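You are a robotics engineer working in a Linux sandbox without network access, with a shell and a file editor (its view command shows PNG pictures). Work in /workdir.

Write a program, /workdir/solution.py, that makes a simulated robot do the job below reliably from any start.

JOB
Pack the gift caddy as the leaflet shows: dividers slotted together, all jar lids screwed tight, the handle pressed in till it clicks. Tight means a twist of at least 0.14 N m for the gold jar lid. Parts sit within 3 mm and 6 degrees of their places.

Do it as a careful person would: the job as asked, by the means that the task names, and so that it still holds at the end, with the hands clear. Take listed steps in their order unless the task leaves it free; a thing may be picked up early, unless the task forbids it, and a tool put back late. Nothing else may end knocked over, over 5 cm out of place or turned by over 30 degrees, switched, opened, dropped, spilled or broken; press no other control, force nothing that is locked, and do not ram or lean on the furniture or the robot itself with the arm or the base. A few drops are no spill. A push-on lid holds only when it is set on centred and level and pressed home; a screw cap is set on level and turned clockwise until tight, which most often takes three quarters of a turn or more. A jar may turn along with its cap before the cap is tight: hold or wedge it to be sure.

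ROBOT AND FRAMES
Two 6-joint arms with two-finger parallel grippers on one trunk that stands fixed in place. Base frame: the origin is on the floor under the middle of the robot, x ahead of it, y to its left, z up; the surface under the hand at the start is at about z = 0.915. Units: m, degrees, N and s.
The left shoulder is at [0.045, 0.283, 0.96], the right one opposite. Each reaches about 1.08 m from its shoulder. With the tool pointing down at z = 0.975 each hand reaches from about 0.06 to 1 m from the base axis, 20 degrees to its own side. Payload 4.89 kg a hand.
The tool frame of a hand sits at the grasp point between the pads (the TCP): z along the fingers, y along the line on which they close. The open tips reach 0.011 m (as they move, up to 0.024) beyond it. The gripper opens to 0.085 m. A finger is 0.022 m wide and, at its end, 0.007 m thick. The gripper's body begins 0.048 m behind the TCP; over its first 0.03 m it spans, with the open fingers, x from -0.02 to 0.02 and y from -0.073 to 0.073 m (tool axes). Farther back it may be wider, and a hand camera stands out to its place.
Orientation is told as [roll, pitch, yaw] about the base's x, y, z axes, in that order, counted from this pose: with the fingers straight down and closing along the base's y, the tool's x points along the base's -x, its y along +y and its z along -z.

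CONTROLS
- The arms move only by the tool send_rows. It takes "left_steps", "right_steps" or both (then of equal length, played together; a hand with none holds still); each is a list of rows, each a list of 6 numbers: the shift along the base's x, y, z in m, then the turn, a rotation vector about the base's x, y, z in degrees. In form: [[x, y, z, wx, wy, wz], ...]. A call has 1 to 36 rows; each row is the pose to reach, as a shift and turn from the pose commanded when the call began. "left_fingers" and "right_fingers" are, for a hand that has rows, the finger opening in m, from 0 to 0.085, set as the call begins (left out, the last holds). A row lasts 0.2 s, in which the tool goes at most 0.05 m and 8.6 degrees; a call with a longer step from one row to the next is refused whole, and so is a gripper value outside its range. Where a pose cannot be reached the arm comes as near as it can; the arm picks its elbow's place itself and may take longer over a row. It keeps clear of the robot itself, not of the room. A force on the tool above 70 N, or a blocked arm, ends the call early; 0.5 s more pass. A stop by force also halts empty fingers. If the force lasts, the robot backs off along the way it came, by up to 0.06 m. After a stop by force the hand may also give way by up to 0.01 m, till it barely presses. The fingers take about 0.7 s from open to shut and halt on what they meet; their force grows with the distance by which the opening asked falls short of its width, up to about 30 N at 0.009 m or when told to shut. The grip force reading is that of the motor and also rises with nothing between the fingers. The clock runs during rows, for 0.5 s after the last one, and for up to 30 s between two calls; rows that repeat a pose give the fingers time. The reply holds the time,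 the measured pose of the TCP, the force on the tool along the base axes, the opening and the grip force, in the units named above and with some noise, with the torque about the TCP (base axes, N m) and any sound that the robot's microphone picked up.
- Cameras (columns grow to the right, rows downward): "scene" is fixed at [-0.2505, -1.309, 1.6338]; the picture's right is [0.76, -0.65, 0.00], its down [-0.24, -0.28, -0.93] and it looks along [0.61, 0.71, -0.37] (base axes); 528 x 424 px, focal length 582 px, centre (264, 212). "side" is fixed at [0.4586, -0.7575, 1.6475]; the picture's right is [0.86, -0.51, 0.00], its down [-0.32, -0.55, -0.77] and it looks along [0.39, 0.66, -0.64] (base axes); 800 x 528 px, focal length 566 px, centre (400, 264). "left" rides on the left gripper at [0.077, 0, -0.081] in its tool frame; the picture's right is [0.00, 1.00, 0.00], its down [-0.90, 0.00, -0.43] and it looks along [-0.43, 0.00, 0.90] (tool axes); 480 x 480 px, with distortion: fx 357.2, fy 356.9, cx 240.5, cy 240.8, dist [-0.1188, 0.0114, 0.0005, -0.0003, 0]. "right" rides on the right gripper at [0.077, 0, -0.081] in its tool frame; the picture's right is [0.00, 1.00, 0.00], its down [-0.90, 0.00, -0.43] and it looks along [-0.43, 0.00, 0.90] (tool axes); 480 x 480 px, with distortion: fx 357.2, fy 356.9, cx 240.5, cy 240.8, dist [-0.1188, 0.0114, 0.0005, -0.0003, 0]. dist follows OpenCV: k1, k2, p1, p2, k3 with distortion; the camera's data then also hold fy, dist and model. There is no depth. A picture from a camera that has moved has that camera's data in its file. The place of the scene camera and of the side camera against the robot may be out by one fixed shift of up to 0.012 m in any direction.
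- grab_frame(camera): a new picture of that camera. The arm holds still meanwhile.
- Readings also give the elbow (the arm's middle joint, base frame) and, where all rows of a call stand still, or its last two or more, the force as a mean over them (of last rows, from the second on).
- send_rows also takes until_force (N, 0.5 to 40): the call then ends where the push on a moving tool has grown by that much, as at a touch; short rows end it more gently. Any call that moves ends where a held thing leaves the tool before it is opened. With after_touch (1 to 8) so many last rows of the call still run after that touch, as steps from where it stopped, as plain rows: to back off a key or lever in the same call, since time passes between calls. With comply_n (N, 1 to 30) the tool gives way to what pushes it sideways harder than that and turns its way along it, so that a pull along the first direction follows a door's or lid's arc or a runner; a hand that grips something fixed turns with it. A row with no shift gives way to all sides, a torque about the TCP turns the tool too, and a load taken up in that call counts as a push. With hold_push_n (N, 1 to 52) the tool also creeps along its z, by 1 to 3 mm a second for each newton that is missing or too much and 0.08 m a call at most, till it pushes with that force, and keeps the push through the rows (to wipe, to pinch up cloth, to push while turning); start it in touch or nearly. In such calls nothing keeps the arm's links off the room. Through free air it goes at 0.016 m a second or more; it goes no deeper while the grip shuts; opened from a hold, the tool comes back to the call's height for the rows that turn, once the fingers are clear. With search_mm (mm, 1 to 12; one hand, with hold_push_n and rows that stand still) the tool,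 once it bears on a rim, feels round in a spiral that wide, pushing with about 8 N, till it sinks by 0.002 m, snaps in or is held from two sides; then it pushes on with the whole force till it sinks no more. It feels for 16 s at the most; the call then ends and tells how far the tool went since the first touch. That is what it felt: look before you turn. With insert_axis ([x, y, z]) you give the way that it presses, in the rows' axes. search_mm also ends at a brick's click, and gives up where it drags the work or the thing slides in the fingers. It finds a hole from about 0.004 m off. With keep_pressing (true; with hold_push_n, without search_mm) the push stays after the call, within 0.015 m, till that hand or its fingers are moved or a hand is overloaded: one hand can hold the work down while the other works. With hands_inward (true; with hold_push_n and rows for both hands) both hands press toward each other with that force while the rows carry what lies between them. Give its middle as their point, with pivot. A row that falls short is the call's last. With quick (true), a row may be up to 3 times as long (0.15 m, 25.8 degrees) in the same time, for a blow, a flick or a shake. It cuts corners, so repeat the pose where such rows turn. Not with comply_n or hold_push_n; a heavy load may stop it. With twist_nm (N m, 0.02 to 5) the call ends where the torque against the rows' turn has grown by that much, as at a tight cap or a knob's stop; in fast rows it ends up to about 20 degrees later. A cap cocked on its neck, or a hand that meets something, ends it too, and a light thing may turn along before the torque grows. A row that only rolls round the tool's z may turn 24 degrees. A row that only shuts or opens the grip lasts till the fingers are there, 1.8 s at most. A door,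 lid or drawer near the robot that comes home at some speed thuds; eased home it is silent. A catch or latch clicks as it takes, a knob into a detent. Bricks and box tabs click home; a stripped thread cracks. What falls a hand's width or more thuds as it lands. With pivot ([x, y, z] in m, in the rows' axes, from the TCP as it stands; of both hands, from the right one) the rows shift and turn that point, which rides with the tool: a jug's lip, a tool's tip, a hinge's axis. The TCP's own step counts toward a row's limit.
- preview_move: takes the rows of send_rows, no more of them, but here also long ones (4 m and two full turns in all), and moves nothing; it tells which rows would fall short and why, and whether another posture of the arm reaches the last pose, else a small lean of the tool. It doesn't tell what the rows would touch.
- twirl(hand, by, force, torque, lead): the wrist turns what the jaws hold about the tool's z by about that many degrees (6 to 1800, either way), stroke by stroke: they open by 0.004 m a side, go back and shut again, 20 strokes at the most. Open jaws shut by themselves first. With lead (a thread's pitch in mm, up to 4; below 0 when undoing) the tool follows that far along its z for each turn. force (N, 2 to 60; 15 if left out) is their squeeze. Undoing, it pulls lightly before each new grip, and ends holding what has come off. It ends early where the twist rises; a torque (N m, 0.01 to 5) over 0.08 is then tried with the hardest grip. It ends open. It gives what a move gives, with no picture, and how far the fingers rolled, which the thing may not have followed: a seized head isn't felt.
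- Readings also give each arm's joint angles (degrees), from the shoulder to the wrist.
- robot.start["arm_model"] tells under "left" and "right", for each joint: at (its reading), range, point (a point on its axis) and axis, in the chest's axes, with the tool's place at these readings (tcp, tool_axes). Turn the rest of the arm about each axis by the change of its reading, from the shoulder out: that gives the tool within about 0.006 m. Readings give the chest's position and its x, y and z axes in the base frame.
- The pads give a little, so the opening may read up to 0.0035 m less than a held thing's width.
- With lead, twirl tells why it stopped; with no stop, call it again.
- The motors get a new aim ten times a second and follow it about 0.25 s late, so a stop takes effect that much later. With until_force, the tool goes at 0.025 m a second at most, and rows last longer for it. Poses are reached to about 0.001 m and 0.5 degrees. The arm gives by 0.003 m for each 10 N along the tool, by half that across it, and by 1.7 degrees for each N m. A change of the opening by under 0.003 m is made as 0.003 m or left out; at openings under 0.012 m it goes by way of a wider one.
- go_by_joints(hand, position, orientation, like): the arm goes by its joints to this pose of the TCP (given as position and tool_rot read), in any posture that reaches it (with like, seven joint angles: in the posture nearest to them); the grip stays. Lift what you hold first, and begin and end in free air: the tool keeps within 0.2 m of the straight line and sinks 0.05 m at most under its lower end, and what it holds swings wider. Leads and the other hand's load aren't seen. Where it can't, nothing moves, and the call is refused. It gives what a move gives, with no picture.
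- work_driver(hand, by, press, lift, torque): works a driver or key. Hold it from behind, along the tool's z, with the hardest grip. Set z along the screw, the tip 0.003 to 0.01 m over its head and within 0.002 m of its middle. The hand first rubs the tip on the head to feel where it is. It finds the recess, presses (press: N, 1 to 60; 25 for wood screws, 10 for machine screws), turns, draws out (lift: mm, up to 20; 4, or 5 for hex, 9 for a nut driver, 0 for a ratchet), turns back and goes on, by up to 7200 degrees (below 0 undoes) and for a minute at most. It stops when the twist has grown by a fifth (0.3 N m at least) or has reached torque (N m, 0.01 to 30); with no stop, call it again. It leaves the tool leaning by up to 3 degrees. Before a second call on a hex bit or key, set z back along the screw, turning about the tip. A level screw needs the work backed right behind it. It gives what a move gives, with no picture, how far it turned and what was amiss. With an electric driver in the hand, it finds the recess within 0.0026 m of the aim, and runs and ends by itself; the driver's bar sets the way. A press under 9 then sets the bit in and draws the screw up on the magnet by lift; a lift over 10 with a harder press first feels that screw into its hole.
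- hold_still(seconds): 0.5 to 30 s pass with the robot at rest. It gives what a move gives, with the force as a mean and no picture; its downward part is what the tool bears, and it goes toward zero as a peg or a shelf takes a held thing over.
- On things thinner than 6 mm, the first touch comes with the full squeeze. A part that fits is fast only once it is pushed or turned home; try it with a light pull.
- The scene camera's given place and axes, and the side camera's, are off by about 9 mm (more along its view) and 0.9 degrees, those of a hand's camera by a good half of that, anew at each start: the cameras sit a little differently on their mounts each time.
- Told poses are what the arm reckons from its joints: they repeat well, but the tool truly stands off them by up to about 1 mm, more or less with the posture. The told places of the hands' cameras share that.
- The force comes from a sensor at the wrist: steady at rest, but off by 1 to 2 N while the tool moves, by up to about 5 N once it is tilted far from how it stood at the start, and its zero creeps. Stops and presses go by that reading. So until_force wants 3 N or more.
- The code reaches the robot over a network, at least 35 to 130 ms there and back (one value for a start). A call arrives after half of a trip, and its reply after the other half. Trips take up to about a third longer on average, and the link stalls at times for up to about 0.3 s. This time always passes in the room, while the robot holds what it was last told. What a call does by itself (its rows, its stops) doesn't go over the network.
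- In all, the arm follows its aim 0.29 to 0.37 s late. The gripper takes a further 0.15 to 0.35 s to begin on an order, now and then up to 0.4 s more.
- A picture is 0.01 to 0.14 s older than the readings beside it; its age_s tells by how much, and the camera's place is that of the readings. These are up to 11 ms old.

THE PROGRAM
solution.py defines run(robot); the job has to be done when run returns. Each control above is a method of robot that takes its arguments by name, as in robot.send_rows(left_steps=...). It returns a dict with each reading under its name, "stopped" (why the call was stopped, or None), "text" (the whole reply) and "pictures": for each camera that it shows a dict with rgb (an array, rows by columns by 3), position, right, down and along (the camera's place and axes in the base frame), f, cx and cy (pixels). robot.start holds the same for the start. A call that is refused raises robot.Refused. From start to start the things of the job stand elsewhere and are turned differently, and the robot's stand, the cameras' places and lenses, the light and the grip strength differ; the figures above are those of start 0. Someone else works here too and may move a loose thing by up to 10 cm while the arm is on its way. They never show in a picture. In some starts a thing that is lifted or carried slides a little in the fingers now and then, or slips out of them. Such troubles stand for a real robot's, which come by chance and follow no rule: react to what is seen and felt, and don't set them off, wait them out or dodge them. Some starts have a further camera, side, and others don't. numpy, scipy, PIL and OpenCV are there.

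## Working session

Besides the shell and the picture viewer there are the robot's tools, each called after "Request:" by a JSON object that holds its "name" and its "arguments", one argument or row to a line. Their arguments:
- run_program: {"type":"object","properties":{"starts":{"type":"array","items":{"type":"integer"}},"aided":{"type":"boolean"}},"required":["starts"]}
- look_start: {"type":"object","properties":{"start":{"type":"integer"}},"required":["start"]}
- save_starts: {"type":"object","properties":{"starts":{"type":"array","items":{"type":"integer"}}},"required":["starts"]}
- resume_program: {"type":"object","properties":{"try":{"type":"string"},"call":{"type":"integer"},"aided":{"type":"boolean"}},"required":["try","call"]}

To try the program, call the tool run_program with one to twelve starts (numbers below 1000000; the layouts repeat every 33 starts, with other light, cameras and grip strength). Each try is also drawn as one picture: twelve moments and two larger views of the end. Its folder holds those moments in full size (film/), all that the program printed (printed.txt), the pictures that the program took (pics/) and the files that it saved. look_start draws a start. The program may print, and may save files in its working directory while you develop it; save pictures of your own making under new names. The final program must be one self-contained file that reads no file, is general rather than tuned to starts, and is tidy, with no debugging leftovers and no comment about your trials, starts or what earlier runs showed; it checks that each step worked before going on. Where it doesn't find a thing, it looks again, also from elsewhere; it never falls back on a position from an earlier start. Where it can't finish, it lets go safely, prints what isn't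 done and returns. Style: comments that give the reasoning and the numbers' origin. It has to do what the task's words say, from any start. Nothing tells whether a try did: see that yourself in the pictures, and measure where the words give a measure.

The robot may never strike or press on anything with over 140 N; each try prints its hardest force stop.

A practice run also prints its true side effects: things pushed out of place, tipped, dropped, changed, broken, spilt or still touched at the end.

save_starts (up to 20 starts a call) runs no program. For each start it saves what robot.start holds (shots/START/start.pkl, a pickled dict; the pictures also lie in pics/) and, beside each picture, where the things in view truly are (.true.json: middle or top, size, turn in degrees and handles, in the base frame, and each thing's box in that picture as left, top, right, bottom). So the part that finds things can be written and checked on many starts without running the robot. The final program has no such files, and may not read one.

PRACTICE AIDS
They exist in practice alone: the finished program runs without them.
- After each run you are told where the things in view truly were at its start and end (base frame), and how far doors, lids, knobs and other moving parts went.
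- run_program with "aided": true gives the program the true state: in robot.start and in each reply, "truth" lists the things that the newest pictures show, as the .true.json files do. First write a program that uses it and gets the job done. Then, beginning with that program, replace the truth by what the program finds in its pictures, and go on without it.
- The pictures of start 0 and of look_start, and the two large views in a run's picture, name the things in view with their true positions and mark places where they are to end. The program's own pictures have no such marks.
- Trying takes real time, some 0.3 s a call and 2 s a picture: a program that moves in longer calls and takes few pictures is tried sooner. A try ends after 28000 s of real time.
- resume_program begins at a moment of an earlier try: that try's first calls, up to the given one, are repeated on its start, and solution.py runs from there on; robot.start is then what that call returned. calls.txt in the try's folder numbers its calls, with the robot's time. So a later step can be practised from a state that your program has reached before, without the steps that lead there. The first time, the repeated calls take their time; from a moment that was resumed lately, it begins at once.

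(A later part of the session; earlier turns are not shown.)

```bash
cd /workdir; ls; ls dev; wc -l dev/*.py
```

```text
build.sh
dev
dev_backup_017
lg.sh
pics
runs
shots
solution.py
start0
tmp
offline.py
p10_motion.py
p20_view.py
p30_shapes.py
p40_fit.py
p50_search.py
p60_parts.py
p70_scene.py
p80_job.py
x1.py
x2.py
x3.py
x4.py
x5.py
x6.py
x7.py
x_base.py
x_collect.py
z_dev.py
    67 dev/offline.py
   291 dev/p10_motion.py
   181 dev/p20_view.py
   142 dev/p30_shapes.py
    92 dev/p40_fit.py
   100 dev/p50_search.py
   109 dev/p60_parts.py
   214 dev/p70_scene.py
   407 dev/p80_job.py
    26 dev/x1.py
    38 dev/x2.py
    17 dev/x3.py
    51 dev/x4.py
    55 dev/x5.py
     5 dev/x6.py
     8 dev/x7.py
    41 dev/x_base.py
    54 dev/x_collect.py
    58 dev/z_dev.py
  1956 total
```

```bash
cd /workdir; cat dev/p10_motion.py dev/p20_view.py
```

```text
import contextlib
import itertools
from functools import lru_cache

import cv2
import numpy as np
from scipy.optimize import least_squares
from scipy.spatial.transform import Rotation

cv2.setNumThreads(1)        # the pictures are too small for threads to pay

# ---------------------------------------------------------------------------------------------
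# Frames and motion
# ---------------------------------------------------------------------------------------------

COUNTER = 0.915                               # height of the work top, from the task
DOWN = np.diag([-1.0, 1.0, -1.0])             # tool axes (columns) at roll = pitch = yaw = 0
UP = np.array([0.0, 0.0, 1.0])
CAMERA_AT = np.array([0.077, 0.0, -0.081])    # hand camera in the tool frame, from the task
CAMERA_ALONG = np.array([-0.4305, 0.0, 0.9026])
OPEN = 0.085
LOST = "left the tool"                        # how a call tells that the fingers lost their hold


class Trouble(Exception):
    """A step did not work; the caller may try it again."""


def vec(*values):
    return np.array(values, float)


def unit(v):
    return v / np.linalg.norm(v)


def turn(rotvec_deg):
    return Rotation.from_rotvec(np.radians(rotvec_deg)).as_matrix()


def rotvec(R):
    return Rotation.from_matrix(R).as_rotvec(degrees=True)


def about_z(deg):
    return turn([0.0, 0.0, deg])


def heading(deg):
    return vec(np.cos(np.radians(deg)), np.sin(np.radians(deg)), 0.0)


def bearing(v):
    return float(np.degrees(np.arctan2(v[1], v[0])))


def wrap(deg, period=360.0):
    return (deg + period / 2) % period - period / 2


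def tool(yaw, lean=(0.0, 0.0, 0.0)):
    """Tool axes: fingers down, turned by yaw, then leaned by a level rotation vector."""
    return turn(lean) @ about_z(yaw) @ DOWN


def yaw_and_lean(R):
    """The inverse of tool()."""
    axis = np.cross(-UP, R[:, 2])
    size = np.linalg.norm(axis)
    lean = axis / max(size, 1e-12) * np.degrees(np.arctan2(size, -R[2, 2]))
    return bearing(-(turn(-lean) @ R)[:, 0]), lean


def tip_reach(width):
    """How far the finger tips stand beyond the TCP. Each finger swings on a 57 mm link, which
    gives the task's 11 mm when open and 24 mm when shut."""
    return 0.024 - 0.057 + np.sqrt(0.057 ** 2 - (width / 2 - 0.006) ** 2)


class Pose:
    """A place and axes; calling it takes points from its own frame to the outer one."""

    def __init__(self, p, R=np.eye(3)):
        self.p, self.R = np.array(p, float), R

    def __call__(self, points):
        return self.p + np.asarray(points) @ self.R.T

    def __matmul__(self, other):
        return Pose(self(other.p), self.R @ other.R)

    def local(self, points):
        return (np.asarray(points) - self.p) @ self.R

    def moved(self, shift):
        return Pose(self.p + shift, self.R)

    def turned(self, rotvec_deg, about):
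        return Pose(about + turn(rotvec_deg) @ (self.p - about), turn(rotvec_deg) @ self.R)

    def gap(self, other):
        """Distance (m) and angle (degrees) to another pose."""
        return np.linalg.norm(self.p - other.p), np.linalg.norm(rotvec(self.R @ other.R.T))

    @property
    def inverse(self):
        return Pose(-self.p @ self.R, self.R.T)

    @property
    def yaw(self):
        return bearing(self.R[:, 0])

    @property
    def tilt(self):
        return float(np.degrees(np.arccos(np.clip(self.R[2, 2], -1, 1))))


class Arm:
    """One arm with its gripper and camera."""

    def __init__(self, link, name):
        self.link, self.name = link, name
        self.side = 1.0 if name == "left" else -1.0
        model = link.robot.start["arm_model"][name]
        self.shoulder = np.array(model["point"][0]) + link.robot.start["chest position"]
        self.mount = np.zeros(6)              # the camera's offset from its told place
        self.aim = self.pose                  # the commanded pose, from which rows count
        self.gain = np.ones(3)                # and what evens out its colour cast
        self.load = self.held = None          # the part in the fingers, and its pose in the tool frame

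    def read(self, key):
        return np.array(self.link.reply[f"{self.name}_{key}"], float)

    @property
    def p(self):
        return self.read("position")

    @property
    def R(self):
        return Rotation.from_euler("xyz", self.read("tool_rot"), degrees=True).as_matrix() @ DOWN

    @property
    def width(self):
        return float(self.read("width"))

    @property
    def force(self):
        return self.read("wrist_force")

    @property
    def torque(self):
        return self.read("ft_torque")

    @property
    def pose(self):
        return Pose(self.p, self.R)

    def posture(self, pose):
        """(length to spare before the elbow is straight, turn of the last joint) at a pose.
        The link lengths are those of robot.start["arm_model"]: 0.425 + 0.392 m to the wrist,
        which stands 0.134 m beside the arm's plane, then 0.1 m and 0.242 m to the TCP."""
        x, _, z = pose.R.T
        w = pose.p - 0.242 * z - self.shoulder
        out = np.hypot(w[0], w[1])
        if out < 0.25:
            return -1.0, 0.0
        azimuth = bearing(w) + self.side * np.degrees(np.arcsin(0.134 / out))
        link = unit(np.cross(z, heading(azimuth + 90)))
        wrist = w - 0.1 * link
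        spare = 0.817 - np.hypot(wrist @ heading(azimuth), wrist[2])
        return spare, np.degrees(np.arctan2(-x @ np.cross(link, z), -x @ link))

    def reaches(self, pose, spare=0.006):
        left, roll = self.posture(pose)
        return left >= spare and abs(roll) < 165     # the joint ends at 175 degrees

    def within_reach(self, pose):
        """The pose, leaned outward about the finger tips as far as its distance calls for."""
        axis = unit(np.cross(pose.p - self.shoulder, UP))
        for lean in range(0, 50, 2):
            leaned = pose.turned(lean * axis, pose([0, 0, 0.02]))
            if self.posture(leaned)[0] >= 0.012:
                return leaned
        raise Trouble(f"the {self.name} arm does not reach {np.round(pose.p, 2)}")

    def send(self, rows, fingers=None, **options):
        args = {f"{self.name}_steps": [[float(x) for x in row] for row in rows]}
        if fingers is not None:
            args[f"{self.name}_fingers"] = float(np.clip(fingers, 0.0, OPEN))
        stopped = self.link.call("send_rows", **args, **options)["stopped"]
        # The commanded pose is not told. The arm settles anywhere within about 0.7 mm and 0.4
        # degrees of it, so a reading corrects the reckoning by a third only, unless the call
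        # ended elsewhere than its rows said.
        aim = Pose(self.aim.p + rows[-1][:3], turn(rows[-1][3:]) @ self.aim.R)
        miss, twist = aim.gap(self.pose)
        trust = 1.0 if stopped or miss > 0.002 or twist > 1.2 else 0.33
        self.aim = Pose(aim.p + trust * (self.p - aim.p), turn(trust * rotvec(self.R @ aim.R.T)) @ aim.R)
        if self.load:
            part = self.load
            part.pose = self.pose @ self.held
            if (stopped and LOST in stopped) or self.width < max(part.width - 0.008, 0.001):
                self.load = None
                raise Trouble(f"the {part.name} slipped out of the hand")
        return stopped

    def line(self, start, goal, via=(), step=0.04, sweep_step=7.0):
        """The poses, one for each row, from a start by way of some points to a goal.
        The yaw runs the way round that keeps the last joint inside its range."""
        corners = np.array([start.p, *via, goal.p])
        along = np.r_[0, np.cumsum(np.linalg.norm(np.diff(corners, axis=0), axis=1) + 1e-9)]
        (yaw0, lean0), (yaw1, lean1) = yaw_and_lean(start.R), yaw_and_lean(goal.R)
        roll = self.posture(goal)[1] - self.posture(start)[1]
        sweep = roll + wrap(yaw1 - yaw0 - roll)
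        # A row may turn 8.6 degrees; the ramps below make the fastest row 1.25 times the mean.
        count = 1.25 * max(along[-1] / step, (abs(sweep) + np.linalg.norm(lean1 - lean0)) / sweep_step)
        count = max(int(np.ceil(count)), 1)
        t = np.arange(1, count + 1) / count
        t = np.where(t < 0.2, t * t / 0.32, np.where(t > 0.8, 1 - (1 - t) ** 2 / 0.32, 1.25 * t - 0.125))
        return [Pose([np.interp(s * along[-1], along, c) for c in corners.T],
                     tool(yaw0 + s * sweep, lean0 + s * (lean1 - lean0))) for s in t]

    def follow(self, poses, fingers=None, **options):
        """Goes through the poses and rests at the last; gives the reason for a stop, if any."""
        poses = [*poses, poses[-1]]
        while poses:
            # A call takes 36 rows, and has to stay under half a turn for a rotation vector to be clear.
            chunk = list(itertools.takewhile(lambda pose: pose.gap(self.aim)[1] < 140, poses[:36]))
            rows = [np.r_[pose.p - self.aim.p, rotvec(pose.R @ self.aim.R.T)] for pose in chunk]
            stopped = self.send(rows, fingers, **options)
            if stopped and LOST in stopped:     # empty fingers leaving what they pressed on
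                done = int(np.argmin([np.dot(pose.gap(self.aim), (1, 0.005)) for pose in chunk]))
                poses = poses[done:]
            elif stopped:
                return stopped
            else:
                poses, fingers = poses[len(chunk):], None
        return None

    def path(self, goal, via=(), fingers=None, step=0.04, sweep_step=7.0, **options):
        return self.follow(self.line(self.aim, goal, via, step, sweep_step), fingers, **options)

    def arrive(self, goal, stopped):
        """Makes sure that a move through free air has ended at its goal."""
        if not stopped and (self.pose.gap(goal)[0] > 0.002 or self.pose.gap(goal)[1] > 1.2):
            stopped = self.path(goal)
        if stopped or self.pose.gap(goal)[0] > 0.004:
            raise Trouble(f"the {self.name} arm did not get to {np.round(goal.p, 2)}: {stopped}")

    def go(self, goal, via=(), fingers=None, step=0.04):
        self.arrive(goal, self.path(goal, via, fingers, step))

    def feel(self, goal, step, force=4.0):
        """A slow move that ends at a touch. Gives how far short of the goal that was, or None."""
        stopped = self.path(goal, step=step, until_force=force)
        return self.pose.gap(goal)[0] if stopped else None

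    def press(self, force, angle=0.0, **options):
        """Pushes along the fingers and, once the push has built up, turns clockwise by an angle.
        At 4 degrees a row, a stop by twist comes no more than 7 degrees late."""
        turns = [0] * 7 + list(np.linspace(0, angle, int(np.ceil(angle / 4)) + 1))
        stopped = self.send([np.r_[0, 0, 0, a * self.R[:, 2]] for a in turns], hold_push_n=force, **options)
        # The push stays on till the hand is moved; the arm has given by 3 mm for each 10 N.
        self.aim = self.pose.moved(0.0003 * force * self.R[:, 2])
        return stopped

    def fingers(self, width):
        self.send([np.zeros(6)] * 2, width)
        return self.width

    def let_go(self, width):
        self.load = None
        self.fingers(width)

    def picture(self):
        shot = self.link.robot.grab_frame(camera=self.name)["pictures"][self.name]
        return View(shot, self)


class Link:
    """The robot, with its newest readings."""

    def __init__(self, robot):
        self.robot, self.reply = robot, robot.start

    def call(self, control, **args):
        try:
            self.reply = getattr(self.robot, control)(**args)
        except self.robot.Refused as refusal:
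            raise Trouble(f"the robot refused a move: {refusal}") from refusal
        return self.reply


# ---------------------------------------------------------------------------------------------
# Pictures
# ---------------------------------------------------------------------------------------------

# Each camera's colours are scaled so that the counter comes out as COUNTER_RGB. A colour is a list
# of boxes in the logarithms of (brightness, red / green, blue / green), with 20 added to each
# channel against the grain; the boxes span what lit and shaded faces show in the hand cameras.
COUNTER_RGB = vec(190, 160, 125)
COLOURS = {
    "pine": [((4.0, 5.15), (0.24, 0.45), (-0.72, -0.30))],
    "card": [((3.5, 5.0), (0.42, 0.90), (-0.25, 0.30))],
    "walnut": [((3.5, 4.58), (0.12, 0.48), (-0.45, 0.02))],
    "gold": [((4.2, 5.8), (0.05, 0.39), (-1.40, -0.55)), ((5.3, 6.0), (-0.30, 0.25), (-0.70, 0.25))],
    "tea": [((4.0, 5.4), (-0.60, 0.06), (0.13, 0.90))],
    "cocoa": [((4.0, 5.3), (-0.90, -0.17), (-0.32, 0.12))],
    "maple": [((3.9, 4.90), (0.36, 0.80), (-1.30, -0.20))],
    "honey": [((4.5, 5.3), (0.10, 0.34), (-2.20, -0.62))],
    "strawberry": [((3.9, 5.0), (0.58, 1.60), (-0.40, 0.10))],
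    "apricot": [((4.48, 5.3), (0.37, 0.66), (-2.20, -0.45))],
    "blueberry": [((3.7, 4.75), (0.12, 0.65), (0.07, 0.80))],
    "mint": [((3.9, 5.0), (-0.60, -0.04), (-1.20, -0.35))],
    "heart": [((3.7, 5.2), (0.62, 1.80), (-0.50, 0.25))],
}


class View:
    """A hand camera's picture with the geometry to go between pixels and the base frame."""

    def __init__(self, shot, arm):
        self.rgb = np.asarray(shot["rgb"])[..., :3].astype(np.uint8)
        self.told_p = np.array(shot["position"], float)
        axes = np.array([shot["right"], shot["down"], shot["along"]], float).T
        self.told_axes = Rotation.from_matrix(axes).as_matrix()
        self.K = vec([shot["f"], 0, shot["cx"]], [0, shot["fy"], shot["cy"]], [0, 0, 1])
        self.dist = np.array(shot["dist"], float)
        self.tool_p, self.tool_R, self.width = arm.p, arm.R, arm.width
        self.set_mount(arm.mount)
        self.gain, self.weight = arm.gain, 1.0
        self.clear = self.outside_fingers()
        # For edges: brightness, and colour differences that shadows and speckle hardly change.
        smooth = cv2.GaussianBlur(self.rgb.astype(np.float32), (0, 0), 0.7)
        self.smooth = np.round(smooth).astype(np.uint8)
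        r, g, b = np.moveaxis(np.log(smooth + 25), -1, 0)
        self.tones = np.dstack([smooth.mean(-1), 120 * (r - g), 90 * (b - g)]).astype(np.float32)

    def set_mount(self, mount):
        self.p = self.told_p + self.told_axes @ mount[:3]
        self.axes = self.told_axes @ turn(mount[3:])

    def project(self, points):
        """Pixels of points; those far outside the lens's field come out off the picture."""
        c = (points - self.p) @ self.axes
        depth = np.maximum(c[..., 2], 1e-3)
        x, y = c[..., 0] / depth, c[..., 1] / depth
        r2 = np.minimum(x * x + y * y, 2.0)
        k1, k2, p1, p2, k3 = self.dist
        radial = 1 + r2 * (k1 + r2 * (k2 + r2 * k3))
        u = x * radial + 2 * p1 * x * y + p2 * (r2 + 2 * x * x)
        v = y * radial + 2 * p2 * x * y + p1 * (r2 + 2 * y * y)
        return np.stack([u * self.K[0, 0] + self.K[0, 2], v * self.K[1, 1] + self.K[1, 2]], -1)

    def rays(self, pixels):
        flat = cv2.undistortPointsIter(np.array(pixels, float).reshape(-1, 1, 2), self.K, self.dist,
                                       None, None, (cv2.TERM_CRITERIA_COUNT, 12, 0))[:, 0]
        return np.c_[flat, np.ones(len(flat))] @ self.axes.T

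    def on_level(self, pixels, z):
        """Where the pixels' rays meet the level plane at height z."""
        rays = self.rays(pixels)
        return self.p + rays * ((z - self.p[2]) / np.minimum(rays[:, 2:], -1e-3))

    def outside_fingers(self):
        """Mask of the pixels that the camera's own gripper leaves free."""
        hidden = np.zeros(self.rgb.shape[:2], np.uint8)
        tip = tip_reach(self.width)
        # Cuts through a finger, as the pictures show it: (behind the tip, half width, thickness).
        cuts = [(0.0, 0.011, 0.007), (0.007, 0.011, 0.012), (0.028, 0.013, 0.016),
                (0.042, 0.019, 0.030), (0.065, 0.019, 0.050), (0.085, 0.019, 0.060)]
        for side in (-1, 1):
            for pair in zip(cuts, cuts[1:]):
                corners = vec(*[(x * half, side * (self.width / 2 + y * thick), tip - back)
                                for back, half, thick in pair for x in (-1, 1) for y in (0, 1)])
                pixels = self.project(self.tool_p + corners @ self.tool_R.T)
                cv2.fillConvexPoly(hidden, cv2.convexHull(np.round(pixels).astype(np.int32)), 1)
        return (cv2.dilate(hidden, np.ones((7, 7), np.uint8)) == 0).astype(np.float32)

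    def sample(self, image, pixels):
        """Bilinear values of a picture-sized array at pixels of any shape; 0 outside."""
        flat = np.clip(pixels, -9, 2000).reshape(-1, 2).astype(np.float32)
        padded = np.pad(flat, ((0, -len(flat) % 512), (0, 0))).reshape(-1, 512, 2)
        values = cv2.remap(image, padded, None, cv2.INTER_LINEAR)
        return values.reshape(-1, *image.shape[2:])[:len(flat)].reshape(pixels.shape[:-1] + image.shape[2:])

    def sees(self, points):
        return self.sample(self.clear, self.project(points)) > 0.99

    def likeness(self, colour, pixels):
        """How well the pixels fit one of COLOURS, from 0 to 1."""
        r, g, b = np.moveaxis(self.sample(self.smooth, pixels) * np.float32(self.gain) + 20, -1, 0)
        values = np.log([(r + g + b) / 3, r / g, b / g])
        fits = [np.prod([np.clip(0.5 + np.minimum(v - lo, hi - v) / soft, 0, 1)
                         for v, (lo, hi), soft in zip(values, box, (0.25, 0.1, 0.14))], 0)
                for box in COLOURS[colour]]
        return np.max(fits, 0)


def level_grid(centre, half, step, z):
    """Points of a level square, indexed [x, y]."""
    ticks = np.arange(-half, half + step / 2, step)
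    x, y = np.meshgrid(centre[0] + ticks, centre[1] + ticks, indexing="ij")
    return np.stack([x, y, np.full_like(x, z)], -1)


def speckle(view, grid):
    """The picture laid onto a grid with only its fine pattern left, and where it is valid."""
    pixels = view.project(grid)
    grey = np.log(view.sample(view.rgb.mean(-1, dtype=np.float32), pixels) + 10)
    fine = cv2.GaussianBlur(grey, (0, 0), 1.0) - cv2.GaussianBlur(grey, (0, 0), 5.0)
    return fine, view.sample(view.clear, pixels) > 0.99


def peak_offset(a, b, c):
    """Where a parabola through three equally spaced values peaks, from the middle one."""
    return np.clip(0.5 * (a - c) / np.minimum(a - 2 * b + c, -1e-9), -0.5, 0.5)


def speckle_matches(one, other, grid, search):
    """Pixel pairs that show the same spot of the counter in two views."""
    (a, a_valid), (b, b_valid) = speckle(one, grid), speckle(other, grid)
    half, pairs = 20, []
    edge = half + search
    for i in range(edge, len(grid) - edge, 24):
        for j in range(edge, len(grid) - edge, 24):
            patch = np.s_[i - half:i + half + 1, j - half:j + half + 1]
            # Speckle is faint; a strong pattern is the edge of something that stands up.
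            if not (a_valid[patch].all() and b_valid[patch].all()) or np.abs(a[patch]).max() > 0.2:
                continue
            score = cv2.matchTemplate(b[i - edge:i + edge + 1, j - edge:j + edge + 1], a[patch],
                                      cv2.TM_CCOEFF_NORMED)
            r, c = np.unravel_index(score.argmax(), score.shape)
            if score[r, c] > 0.65 and 0 < r < 2 * search and 0 < c < 2 * search:
                shift = vec(r - search + peak_offset(*score[r - 1:r + 2, c]),
                            c - search + peak_offset(*score[r, c - 1:c + 2]), 0)
                pairs.append([grid[i, j], grid[i, j] + shift * (grid[1, 0, 0] - grid[0, 0, 0])])
    pairs = np.array(pairs).reshape(-1, 2, 3)
    return one.project(pairs[:, 0]), other.project(pairs[:, 1])


def solve_mount(views):
    """The camera's offset on its mount: the one with which all views lay the counter's speckle
    on the same spots. Returns it with the remaining misfit (m) and the number of matches."""
    centre = np.mean([v.tool_p for v in views], 0)
    grid = level_grid(centre, 0.15, 0.0006, COUNTER)
    x = np.zeros(7)                                   # shift, turn, height of the counter
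    spread = vec(0.005, 0.005, 0.005, 0.6, 0.6, 0.6, 0.001)     # the task's error figures
    for search in (34, 6):                            # 20 mm covers twice the mount's error
        sets = [(a, b, *speckle_matches(a, b, grid, search))
                for k, a in enumerate(views) for b in views[k + 1:]]
        sets = [s for s in sets if len(s[2])]
        if sum(len(s[2]) for s in sets) < 60:
            return x[:6], np.inf, 0

        def misfit(x):
            for v in views:
                v.set_mount(x[:6])
            gaps = [(a.on_level(pa, COUNTER + x[6]) - b.on_level(pb, COUNTER + x[6]))[:, :2]
                    for a, b, pa, pb in sets]
            return np.r_[np.concatenate(gaps).ravel() / 0.0002, x / spread]

        x = least_squares(misfit, x, loss="soft_l1", x_scale=spread).x
        gaps = misfit(x)[:-7] * 0.0002
    return x[:6], float(np.median(np.abs(gaps))), len(gaps) // 2


def counter_gain(views):
    """The factors that bring the counter under the views' tools to COUNTER_RGB."""
    grid = level_grid(np.mean([v.tool_p for v in views], 0), 0.1, 0.005, COUNTER).reshape(-1, 3)
    seen = [v.sample(v.rgb, v.project(grid[v.sees(grid)])) for v in views]
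    return COUNTER_RGB / np.median(np.concatenate(seen), 0)
```

```bash
cd /workdir; cat dev/p30_shapes.py dev/p40_fit.py dev/p50_search.py
```

```text
# ---------------------------------------------------------------------------------------------
# Shapes. Each stands on z = 0 of its own frame; labels and the caddy's heart face its -y.
# ---------------------------------------------------------------------------------------------

class Boxes:
    """A shape made of boxes, each given as (x0, x1, y0, y1, z0, z1) in mm."""

    def __init__(self, boxes, spacing=0.004):
        boxes = np.array(boxes, float) / 1000
        self.lo, self.hi = boxes[:, 0::2], boxes[:, 1::2]
        self.height = self.hi[:, 2].max()
        self.middle = (self.lo.min(0) + self.hi.max(0)) / 2
        self.radius = np.linalg.norm(self.hi.max(0) - self.middle)
        points, tangents, faces = [], [], []
        eye = np.eye(3)
        for lo, hi in zip(self.lo, self.hi):
            mid, half = (lo + hi) / 2, (hi - lo) / 2
            ticks = [(np.arange(n) + 0.5) / n * 2 - 1 for n in np.ceil(2 * half / spacing).astype(int)]
            for k in range(3):
                i, j = (k + 1) % 3, (k + 2) % 3
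                for a in (-1, 1):
                    for b in (-1, 1):
                        line = mid + half * (a * eye[i] + b * eye[j] + ticks[k][:, None] * eye[k])
                        # Where another box touches, the edge is no outer edge of the whole.
                        line = line[~self.inside(line + 1e-4 * (a * eye[i] - b * eye[j]))
                                    & ~self.inside(line - 1e-4 * (a * eye[i] - b * eye[j]))]
                        points.append(line)
                        tangents.append(np.tile(eye[k], (len(line), 1)))
                    u, v = [g.reshape(-1, 1) for g in np.meshgrid(ticks[i][::2], ticks[j][::2])]
                    faces.append(mid + half * (a * eye[k] + u * eye[i] + v * eye[j]))
        self.points, self.tangents = np.concatenate(points), np.concatenate(tangents)
        self.faces = np.concatenate(faces)
        self.hull = self.points

    def inside(self, points):
        return ((points[..., None, :] > self.lo) & (points[..., None, :] < self.hi)).all(-1).any(-1)

    def distance(self, points):
        """From each point to the nearest box; below 0 inside."""
        out = np.maximum(self.lo - points[:, None], points[:, None] - self.hi)
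        return (np.linalg.norm(np.maximum(out, 0), axis=-1) + np.minimum(out.max(-1), 0)).min(-1)

    def hides(self, points, eye):
        """Whether the shape lies between each point and the eye (slab test)."""
        ray = (eye - points)[:, None] + 1e-12
        t0, t1 = (self.lo + 5e-5 - points[:, None]) / ray, (self.hi - 5e-5 - points[:, None]) / ray
        enter, leave = np.minimum(t0, t1).max(-1), np.maximum(t0, t1).min(-1)
        return ((enter < leave) & (leave > 0) & (enter < 1)).any(-1)

    def edges(self, eye):
        shown = ~self.hides(self.points, eye)
        return self.points[shown], self.tangents[shown]


class Turned:
    """A round shape, given by its outline as (radius, height) in mm from the foot to the top.
    The rings listed in `marked` show as edges even where they are not on the silhouette."""

    def __init__(self, outline, marked, spacing=0.003):
        self.outline, self.marked, self.spacing = np.array(outline, float) / 1000, marked, spacing
        self.height = self.outline[:, 1].max()
        self.middle = vec(0, 0, self.height / 2)
        self.radius = np.linalg.norm(self.outline - self.middle[1:], axis=1).max()
        closed = np.r_[[[0, self.outline[0, 1]]], self.outline, [[0, self.outline[-1, 1]]]]
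        self.strips = list(zip(closed, closed[1:]))
        self.normals = [unit(vec(b[1] - a[1], a[0] - b[0])) for a, b in self.strips]
        self.faces = np.concatenate([self.ring(*(a + (b - a) * t), 2 * spacing)[0] for a, b in self.strips
                                     for t in self.ticks(a, b, 2 * spacing)])
        self.hull = np.concatenate([self.ring(r, z, 0.004)[0] for r, z in self.outline])

    @staticmethod
    def ticks(a, b, spacing):
        count = int(np.ceil(np.linalg.norm(b - a) / spacing))
        return (np.arange(count) + 0.5) / count

    @staticmethod
    def ring(r, z, spacing):
        angle = np.linspace(0, 2 * np.pi, int(np.ceil(2 * np.pi * r / spacing)), endpoint=False)
        c, s = np.cos(angle), np.sin(angle)
        return np.c_[r * c, r * s, z + 0 * c], np.c_[-s, c, 0 * c]

    def inside(self, points):
        radius = np.interp(points[..., 2], self.outline[:, 1], self.outline[:, 0], 0, 0)
        return np.hypot(points[..., 0], points[..., 1]) < radius - 2e-4

    def distance(self, points):
        """From each point to the cylinder round the shape; below 0 inside."""
        return np.maximum(np.hypot(points[:, 0], points[:, 1]) - self.outline[:, 0].max(),
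                          np.abs(points[:, 2] - self.middle[2]) - self.middle[2])

    def hides(self, points, eye):
        ray = eye - points
        ray /= np.linalg.norm(ray, axis=1, keepdims=True)
        nearest = ((self.middle - points) * ray).sum(1, keepdims=True)
        steps = np.maximum(nearest + np.linspace(-0.6, 0.6, 50) * max(self.height, 0.05), 0.002)
        return self.inside(points[:, None] + steps[..., None] * ray[:, None]).any(1)

    def edges(self, eye):
        points, tangents = [], []
        for k, (r, z) in enumerate(self.outline):
            ring, along = self.ring(r, z, self.spacing)
            facing = [((eye - ring) * np.c_[ring[:, :2] / r * n[0], n[1] + 0 * ring[:, 2]]).sum(1) > 0
                      for n in self.normals[k:k + 2]]
            keep = (facing[0] | facing[1]) if k in self.marked else (facing[0] ^ facing[1])
            points.append(ring[keep])
            tangents.append(along[keep])
        for (a, b), n in zip(self.strips[1:-1], self.normals[1:-1]):
            # The rays graze a cone where its normal is square to them.
            grazing = (n @ a - n[1] * eye[2]) / (n[0] * np.hypot(eye[0], eye[1]) + 1e-12)
            for sign in (-1, 1) if abs(grazing) < 1 else ():
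                out = heading(bearing(eye) + sign * np.degrees(np.arccos(grazing)))
                line = a + (b - a) * self.ticks(a, b, self.spacing)[:, None]
                points.append(line[:, :1] * out + line[:, 1:] * UP)
                tangents.append(np.tile(unit((b - a)[0] * out + (b - a)[1] * UP), (len(line), 1)))
        points, tangents = np.concatenate(points), np.concatenate(tangents)
        shown = ~self.hides(points, eye)
        return points[shown], tangents[shown]


def mirrored(*boxes):
    """The boxes with their mirror images in x and y, each once."""
    return sorted({(*sorted((a * x0, a * x1)), *sorted((b * y0, b * y1)), z0, z1)
                   for x0, x1, y0, y1, z0, z1 in boxes for a in (-1, 1) for b in (-1, 1)})


# Sizes in mm, measured in rectified hand camera pictures.
CADDY = Boxes(mirrored((-128.6, 128.6, -66.8, 66.8, 0, 8),            # floor
                       (-128.6, 128.6, 60.2, 66.8, 8, 50.3),          # long walls
                       (120.15, 128.6, -60.2, 60.2, 8, 50.3),         # end walls
                       (120.15, 128.6, -16, 16, 50.3, 117.2),         # uprights
                       (120.15, 128.6, 6.4, 16, 117.2, 134.6)))       # their forks
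LONG = Boxes(mirrored((-119, 119, -1.5, 1.5, 0, 21), (1.9, 58.1, -1.5, 1.5, 21, 42),
                      (61.9, 119, -1.5, 1.5, 21, 42)), 0.003)
SHORT = Boxes(mirrored((-59, 59, -1.5, 1.5, 21, 41.8), (2, 59, -1.5, 1.5, 0, 21)), 0.003)
HANDLE = Boxes(mirrored((-130.2, 130.2, -5.8, 5.8, 0.5, 14), (130.2, 134, -10.3, 10.3, 0, 15)), 0.003)
TIN = Boxes([(-22, 22, -22, 22, 0, 63.3), (-23, 23, -23, 23, 63.3, 74.5)], 0.003)
# A jar's clear neck (39.5 mm across, up to 66 mm) hardly shows; the jam inside it does.
JAR = Turned([(21.4, 0), (23.4, 3), (23.4, 47.7), (19.75, 53.4), (17.3, 53.5), (17.3, 59)], (3, 5))
JAR_GLASS = Turned([(23.5, 0), (23.5, 50), (19.75, 54.4), (19.75, 66)], (3,))
BOTTLE = Turned([(20.8, 0), (22.8, 3), (22.8, 51), (10, 70), (10, 76.5), (12, 76.6), (12, 90.3)], (5, 6))
LID = Turned([(22.7, 0), (22.7, 12.6)], (1,))

# ---------------------------------------------------------------------------------------------
# Fitting shapes to pictures
# ---------------------------------------------------------------------------------------------

EDGE_STEP = 5.0     # tone change per pixel that counts as half an edge; grain gives about 1 to 2


def in_sight(points, view, others):
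    """Which points the view has in its field, and hidden by none of the (shape, pose) pairs."""
    keep = view.sees(points)
    rays = view.p - points
    rays /= np.linalg.norm(rays, axis=1, keepdims=True)
    for shape, pose in others:
        offset = pose(shape.middle) - points
        near = keep & ((offset ** 2).sum(1) - (offset * rays).sum(1) ** 2 < shape.radius ** 2)
        if near.any():
            keep[near] = ~shape.hides(pose.local(points[near]), pose.local(view.p))
    return keep


def shown_edges(shape, pose, view, others=()):
    """Points and directions, in the shape's frame, of the edges that the view should show."""
    points, tangents = shape.edges(pose.local(view.p))
    keep = in_sight(pose(points), view, others)
    return points[keep], tangents[keep]


def edge_normals(view, points, tangents):
    """Pixels of edge points with the unit vectors along and across the edge in the picture."""
    pixels = view.project(points)
    along = view.project(points + 1e-4 * tangents) - pixels
    along /= np.linalg.norm(along, axis=1, keepdims=True) + 1e-12
    return pixels, along, along[:, ::-1] * [1, -1]


def nearest_edges(view, points, tangents, reach):
    """Seeks the picture's edge within `reach` pixels across each model edge.
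    Gives the pixel found, the direction across the edge and a weight from 0 to 1."""
    pixels, along, across = edge_normals(view, points, tangents)
    offsets = np.arange(-reach - 1, reach + 1.25, 0.5)
    strip = (pixels[:, None, None] + offsets[:, None, None] * across[:, None, None]
             + np.arange(-2, 2.1)[:, None] * along[:, None, None])
    profile = view.sample(view.tones, strip).mean(2)
    strength = np.linalg.norm(profile[:, 2:] - profile[:, :-2], axis=-1)
    middle, offsets = strength[:, 1:-1], offsets[2:-2]
    peaks = (middle >= strength[:, :-2]) & (middle >= strength[:, 2:])
    merit = peaks * np.sqrt(middle) * np.exp(-0.5 * (offsets / (0.8 * reach)) ** 2)
    rows, best = np.arange(len(points)), merit.argmax(1)
    shift = offsets[best] + 0.5 * peak_offset(*[strength[rows, best + k] for k in range(3)])
    found = middle[rows, best] * peaks[rows, best]
    return pixels + shift[:, None] * across, across, found ** 2 / (found ** 2 + EDGE_STEP ** 2)


def fit(shape, guess, views, spread, others=(), reaches=(5, 3, 2, 2), axes=np.eye(3)):
    """Moves the pose till the shape's edges lie on the pictures' edges. `spread` says how far the
    guess may be off: along each of the axes in m (its middle), and about each in degrees.
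    Gives the pose and the share of its shown edges that the pictures bear out."""
    spread = np.array(spread, float)
    centre, x, support = guess(shape.middle), np.zeros(6), 0.0

    def posed(x):
        R = turn(axes @ x[3:]) @ guess.R
        return Pose(centre + axes @ x[:3] - R @ shape.middle, R)

    for k, reach in enumerate(reaches):
        pose = posed(x)
        if k % 2 == 0:          # what is hidden changes little from one round to the next
            shown = [(view, *shown_edges(shape, pose, view, others)) for view in views]
        seen = [(view, points, *nearest_edges(view, pose(points), tangents @ pose.R.T, reach))
                for view, points, tangents in shown if len(points) >= 5]
        if not seen:
            return guess, 0.0
        weight = np.concatenate([s[4] for s in seen])
        trust = np.concatenate([np.full(len(s[1]), s[0].weight) for s in seen])

        def gaps(x):
            pose = posed(x)
            return np.concatenate([((v.project(pose(q)) - at) * across).sum(1) for v, q, at, across, _ in seen])

        # The steps are so small that the gaps are linear in them.
        gap, start = gaps(x), x
        slope = np.stack([(gaps(x + step) - gap) / step.sum() for step in np.diag([1e-5] * 3 + [1e-2] * 3)], 1) * spread
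        for _ in range(4):
            left = gap + slope @ ((x - start) / spread)
            # Neighbouring edge points err together, so each counts as if good to 2 pixels only.
            w = trust * weight / (1 + (left / (0.25 * reach)) ** 2) / 2.0 ** 2
            x = x - spread * np.linalg.solve(np.einsum("ni,n,nj->ij", slope, w, slope) + np.eye(6),
                                             (w * left) @ slope + x / spread)
        support = float(np.mean(weight * (np.abs(gaps(x)) < 1.2)))
    return posed(x), support


# ---------------------------------------------------------------------------------------------
# Searching the counter
# ---------------------------------------------------------------------------------------------

CELL = 0.002        # grid of the maps; a pixel covers about 1 mm at the distance of an overview
MARGIN = 72         # cells round the searched area, for the caddy's half diagonal
SIGHT = 0.62        # beyond this a pixel covers more than a cell's worth of detail
WAYS = 8            # edge directions told apart


class Maps:
    """The views laid onto level planes. Seen so, a level edge or a point of a thing falls on the
    same cell in every view, and moving the thing only shifts its pattern."""

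    def __init__(self, views, lo, hi):
        self.views, self.lo = views, np.array(lo[:2])
        self.count = np.ceil((np.array(hi[:2]) - self.lo) / (2 * CELL)).astype(int) + 1
        self.ticks = [self.lo[k] + CELL * np.arange(-MARGIN, 2 * self.count[k] + MARGIN) for k in (0, 1)]
        self.layers = {}

    def patches(self, z):
        """For each view: the block of cells round its field, their pixels, and which it sees."""
        border = vec(*[(u, v) for u in (0, 240, 479) for v in (0, 240, 479)])
        for view in self.views:
            field = np.clip(view.on_level(border, z), view.p - 0.8 * SIGHT, view.p + 0.8 * SIGHT)
            block = tuple(slice(*np.searchsorted(t, (c.min(), c.max()))) for t, c in zip(self.ticks, field.T))
            x, y = np.meshgrid(self.ticks[0][block[0]], self.ticks[1][block[1]], indexing="ij")
            if min(x.shape) > 3:
                grid = np.dstack([x, y, np.full_like(x, z)])
                pixels = view.project(grid).astype(np.float32)
                yield view, block, pixels, view.sample(view.clear, pixels) * (((grid - view.p) ** 2).sum(-1) < SIGHT ** 2)

    def layer(self, z, what):
        """Mean over the views of a colour's likeness, or of the edges that run one way (0 to 255)."""
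        if (z, what) not in self.layers:
            kinds = [what] if what in COLOURS else range(WAYS)
            *sums, watchers = np.zeros((len(kinds) + 1, *map(len, self.ticks)), np.float32)
            for view, block, pixels, clear in self.patches(z):
                watchers[block] += clear
                if what in COLOURS:
                    sums[0][block] += view.likeness(what, pixels) * clear
                    continue
                tones = view.sample(view.tones, pixels)
                dx, dy = [cv2.Sobel(tones, -1, *d, scale=0.125) for d in ((0, 1), (1, 0))]
                xx, yy, xy = [np.einsum("ijk,ijk->ij", a, b) for a, b in ((dx, dx), (dy, dy), (dx, dy))]
                strength = (xx + yy) / (xx + yy + EDGE_STEP ** 2) * cv2.erode(clear, None)
                for k in kinds:
                    c, s, _ = np.float32(heading(180 * k / WAYS + 90))
                    share = (c * c * xx + s * s * yy + 2 * c * s * xy) / (xx + yy + 1e-6)
                    sums[k][block] += cv2.dilate(strength * np.square(share * share * share), None)
            self.layers.update({(z, k): np.uint8(255 * total / np.maximum(watchers, 1)) for k, total in zip(kinds, sums)})
        return self.layers[z, what]

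    def mean(self, points, whats, step):
        """For each place of the area: the mean of the layers under the points moved there."""
        total = np.zeros(self.count, np.uint16)
        cells = np.round(points[:, :2] / CELL).astype(int) + MARGIN
        for (i, j), z, what in zip(cells, np.round(points[:, 2] / step) * step, whats):
            total += self.layer(round(z, 4), what)[i:i + 2 * self.count[0]:2, j:j + 2 * self.count[1]:2]
        return total / np.float32(255 * len(points))

    def likely(self, shape, colour, rest, yaws):
        """Places for a shape that lies as `rest` does, turned by one of the yaws: best first."""
        points, tangents = shape.edges(rest.local(rest(shape.middle) + 5 * UP + [0.01, 0.01, 0]))
        points, tangents = rest(points), tangents @ rest.R.T
        # Low edges are mostly hidden in a slanted view; upright ones are not level.
        keep = (np.abs(tangents[:, 2]) < 0.5) & (points[:, 2] > COUNTER + 0.3 * (points[:, 2].max() - COUNTER))
        pick = np.random.default_rng(0).permutation
        chosen = pick(np.flatnonzero(keep))[:160]
        points, tangents, faces = points[chosen], tangents[chosen], pick(rest(shape.faces))[:100]
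        faces = faces + 0.15 * (rest(shape.middle) - faces)
        # Just outside the shape the colour should end; that rules out the borders of large areas.
        lo, hi = faces.min(0) - 0.016, faces.max(0) + 0.016
        round_it = [(1 - t) * lo + t * hi for t in vec(*[c for u in np.linspace(0, 1, 8) for side in (0, 1)
                                                         for c in ((u, side, 0.5), (side, u, 0.5))])]
        scores = []
        for yaw in yaws:
            Q = about_z(yaw)
            ways = [int(round((bearing(t) + yaw) / 180 * WAYS)) % WAYS for t in tangents]
            inside, outside = [self.mean(p @ Q.T, [colour] * len(p), 0.012) for p in (faces, np.array(round_it))]
            scores.append(self.mean(points @ Q.T, ways, 0.004) * np.sqrt(np.maximum(inside - 0.8 * outside, 0)))
        best, which = np.max(scores, 0), np.argmax(scores, 0)
        while best.max() > 0.1:
            i, j = np.unravel_index(best.argmax(), best.shape)
            yield Pose([*(self.lo + 2 * CELL * vec(i, j)), 0], about_z(yaws[which[i, j]])) @ rest
            best[max(i - 2, 0):i + 3, max(j - 2, 0):j + 3] = 0      # a fit reaches that far


def colour_share(shape, colour, pose, views, others=()):
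    """How much of the shape's shown surface has the colour."""
    values, some = [[]], shape.faces[::1 + len(shape.faces) // 250]
    for view in views:
        points = some[~shape.hides(some, pose.local(view.p))]
        points = pose(points + 0.1 * (shape.middle - points))
        points = points[in_sight(points, view, others)]
        if len(points):
            values.append(view.likeness(colour, view.project(points)))
    values = np.concatenate(values)
    return float(values.sum() / max(len(values), 15))
```

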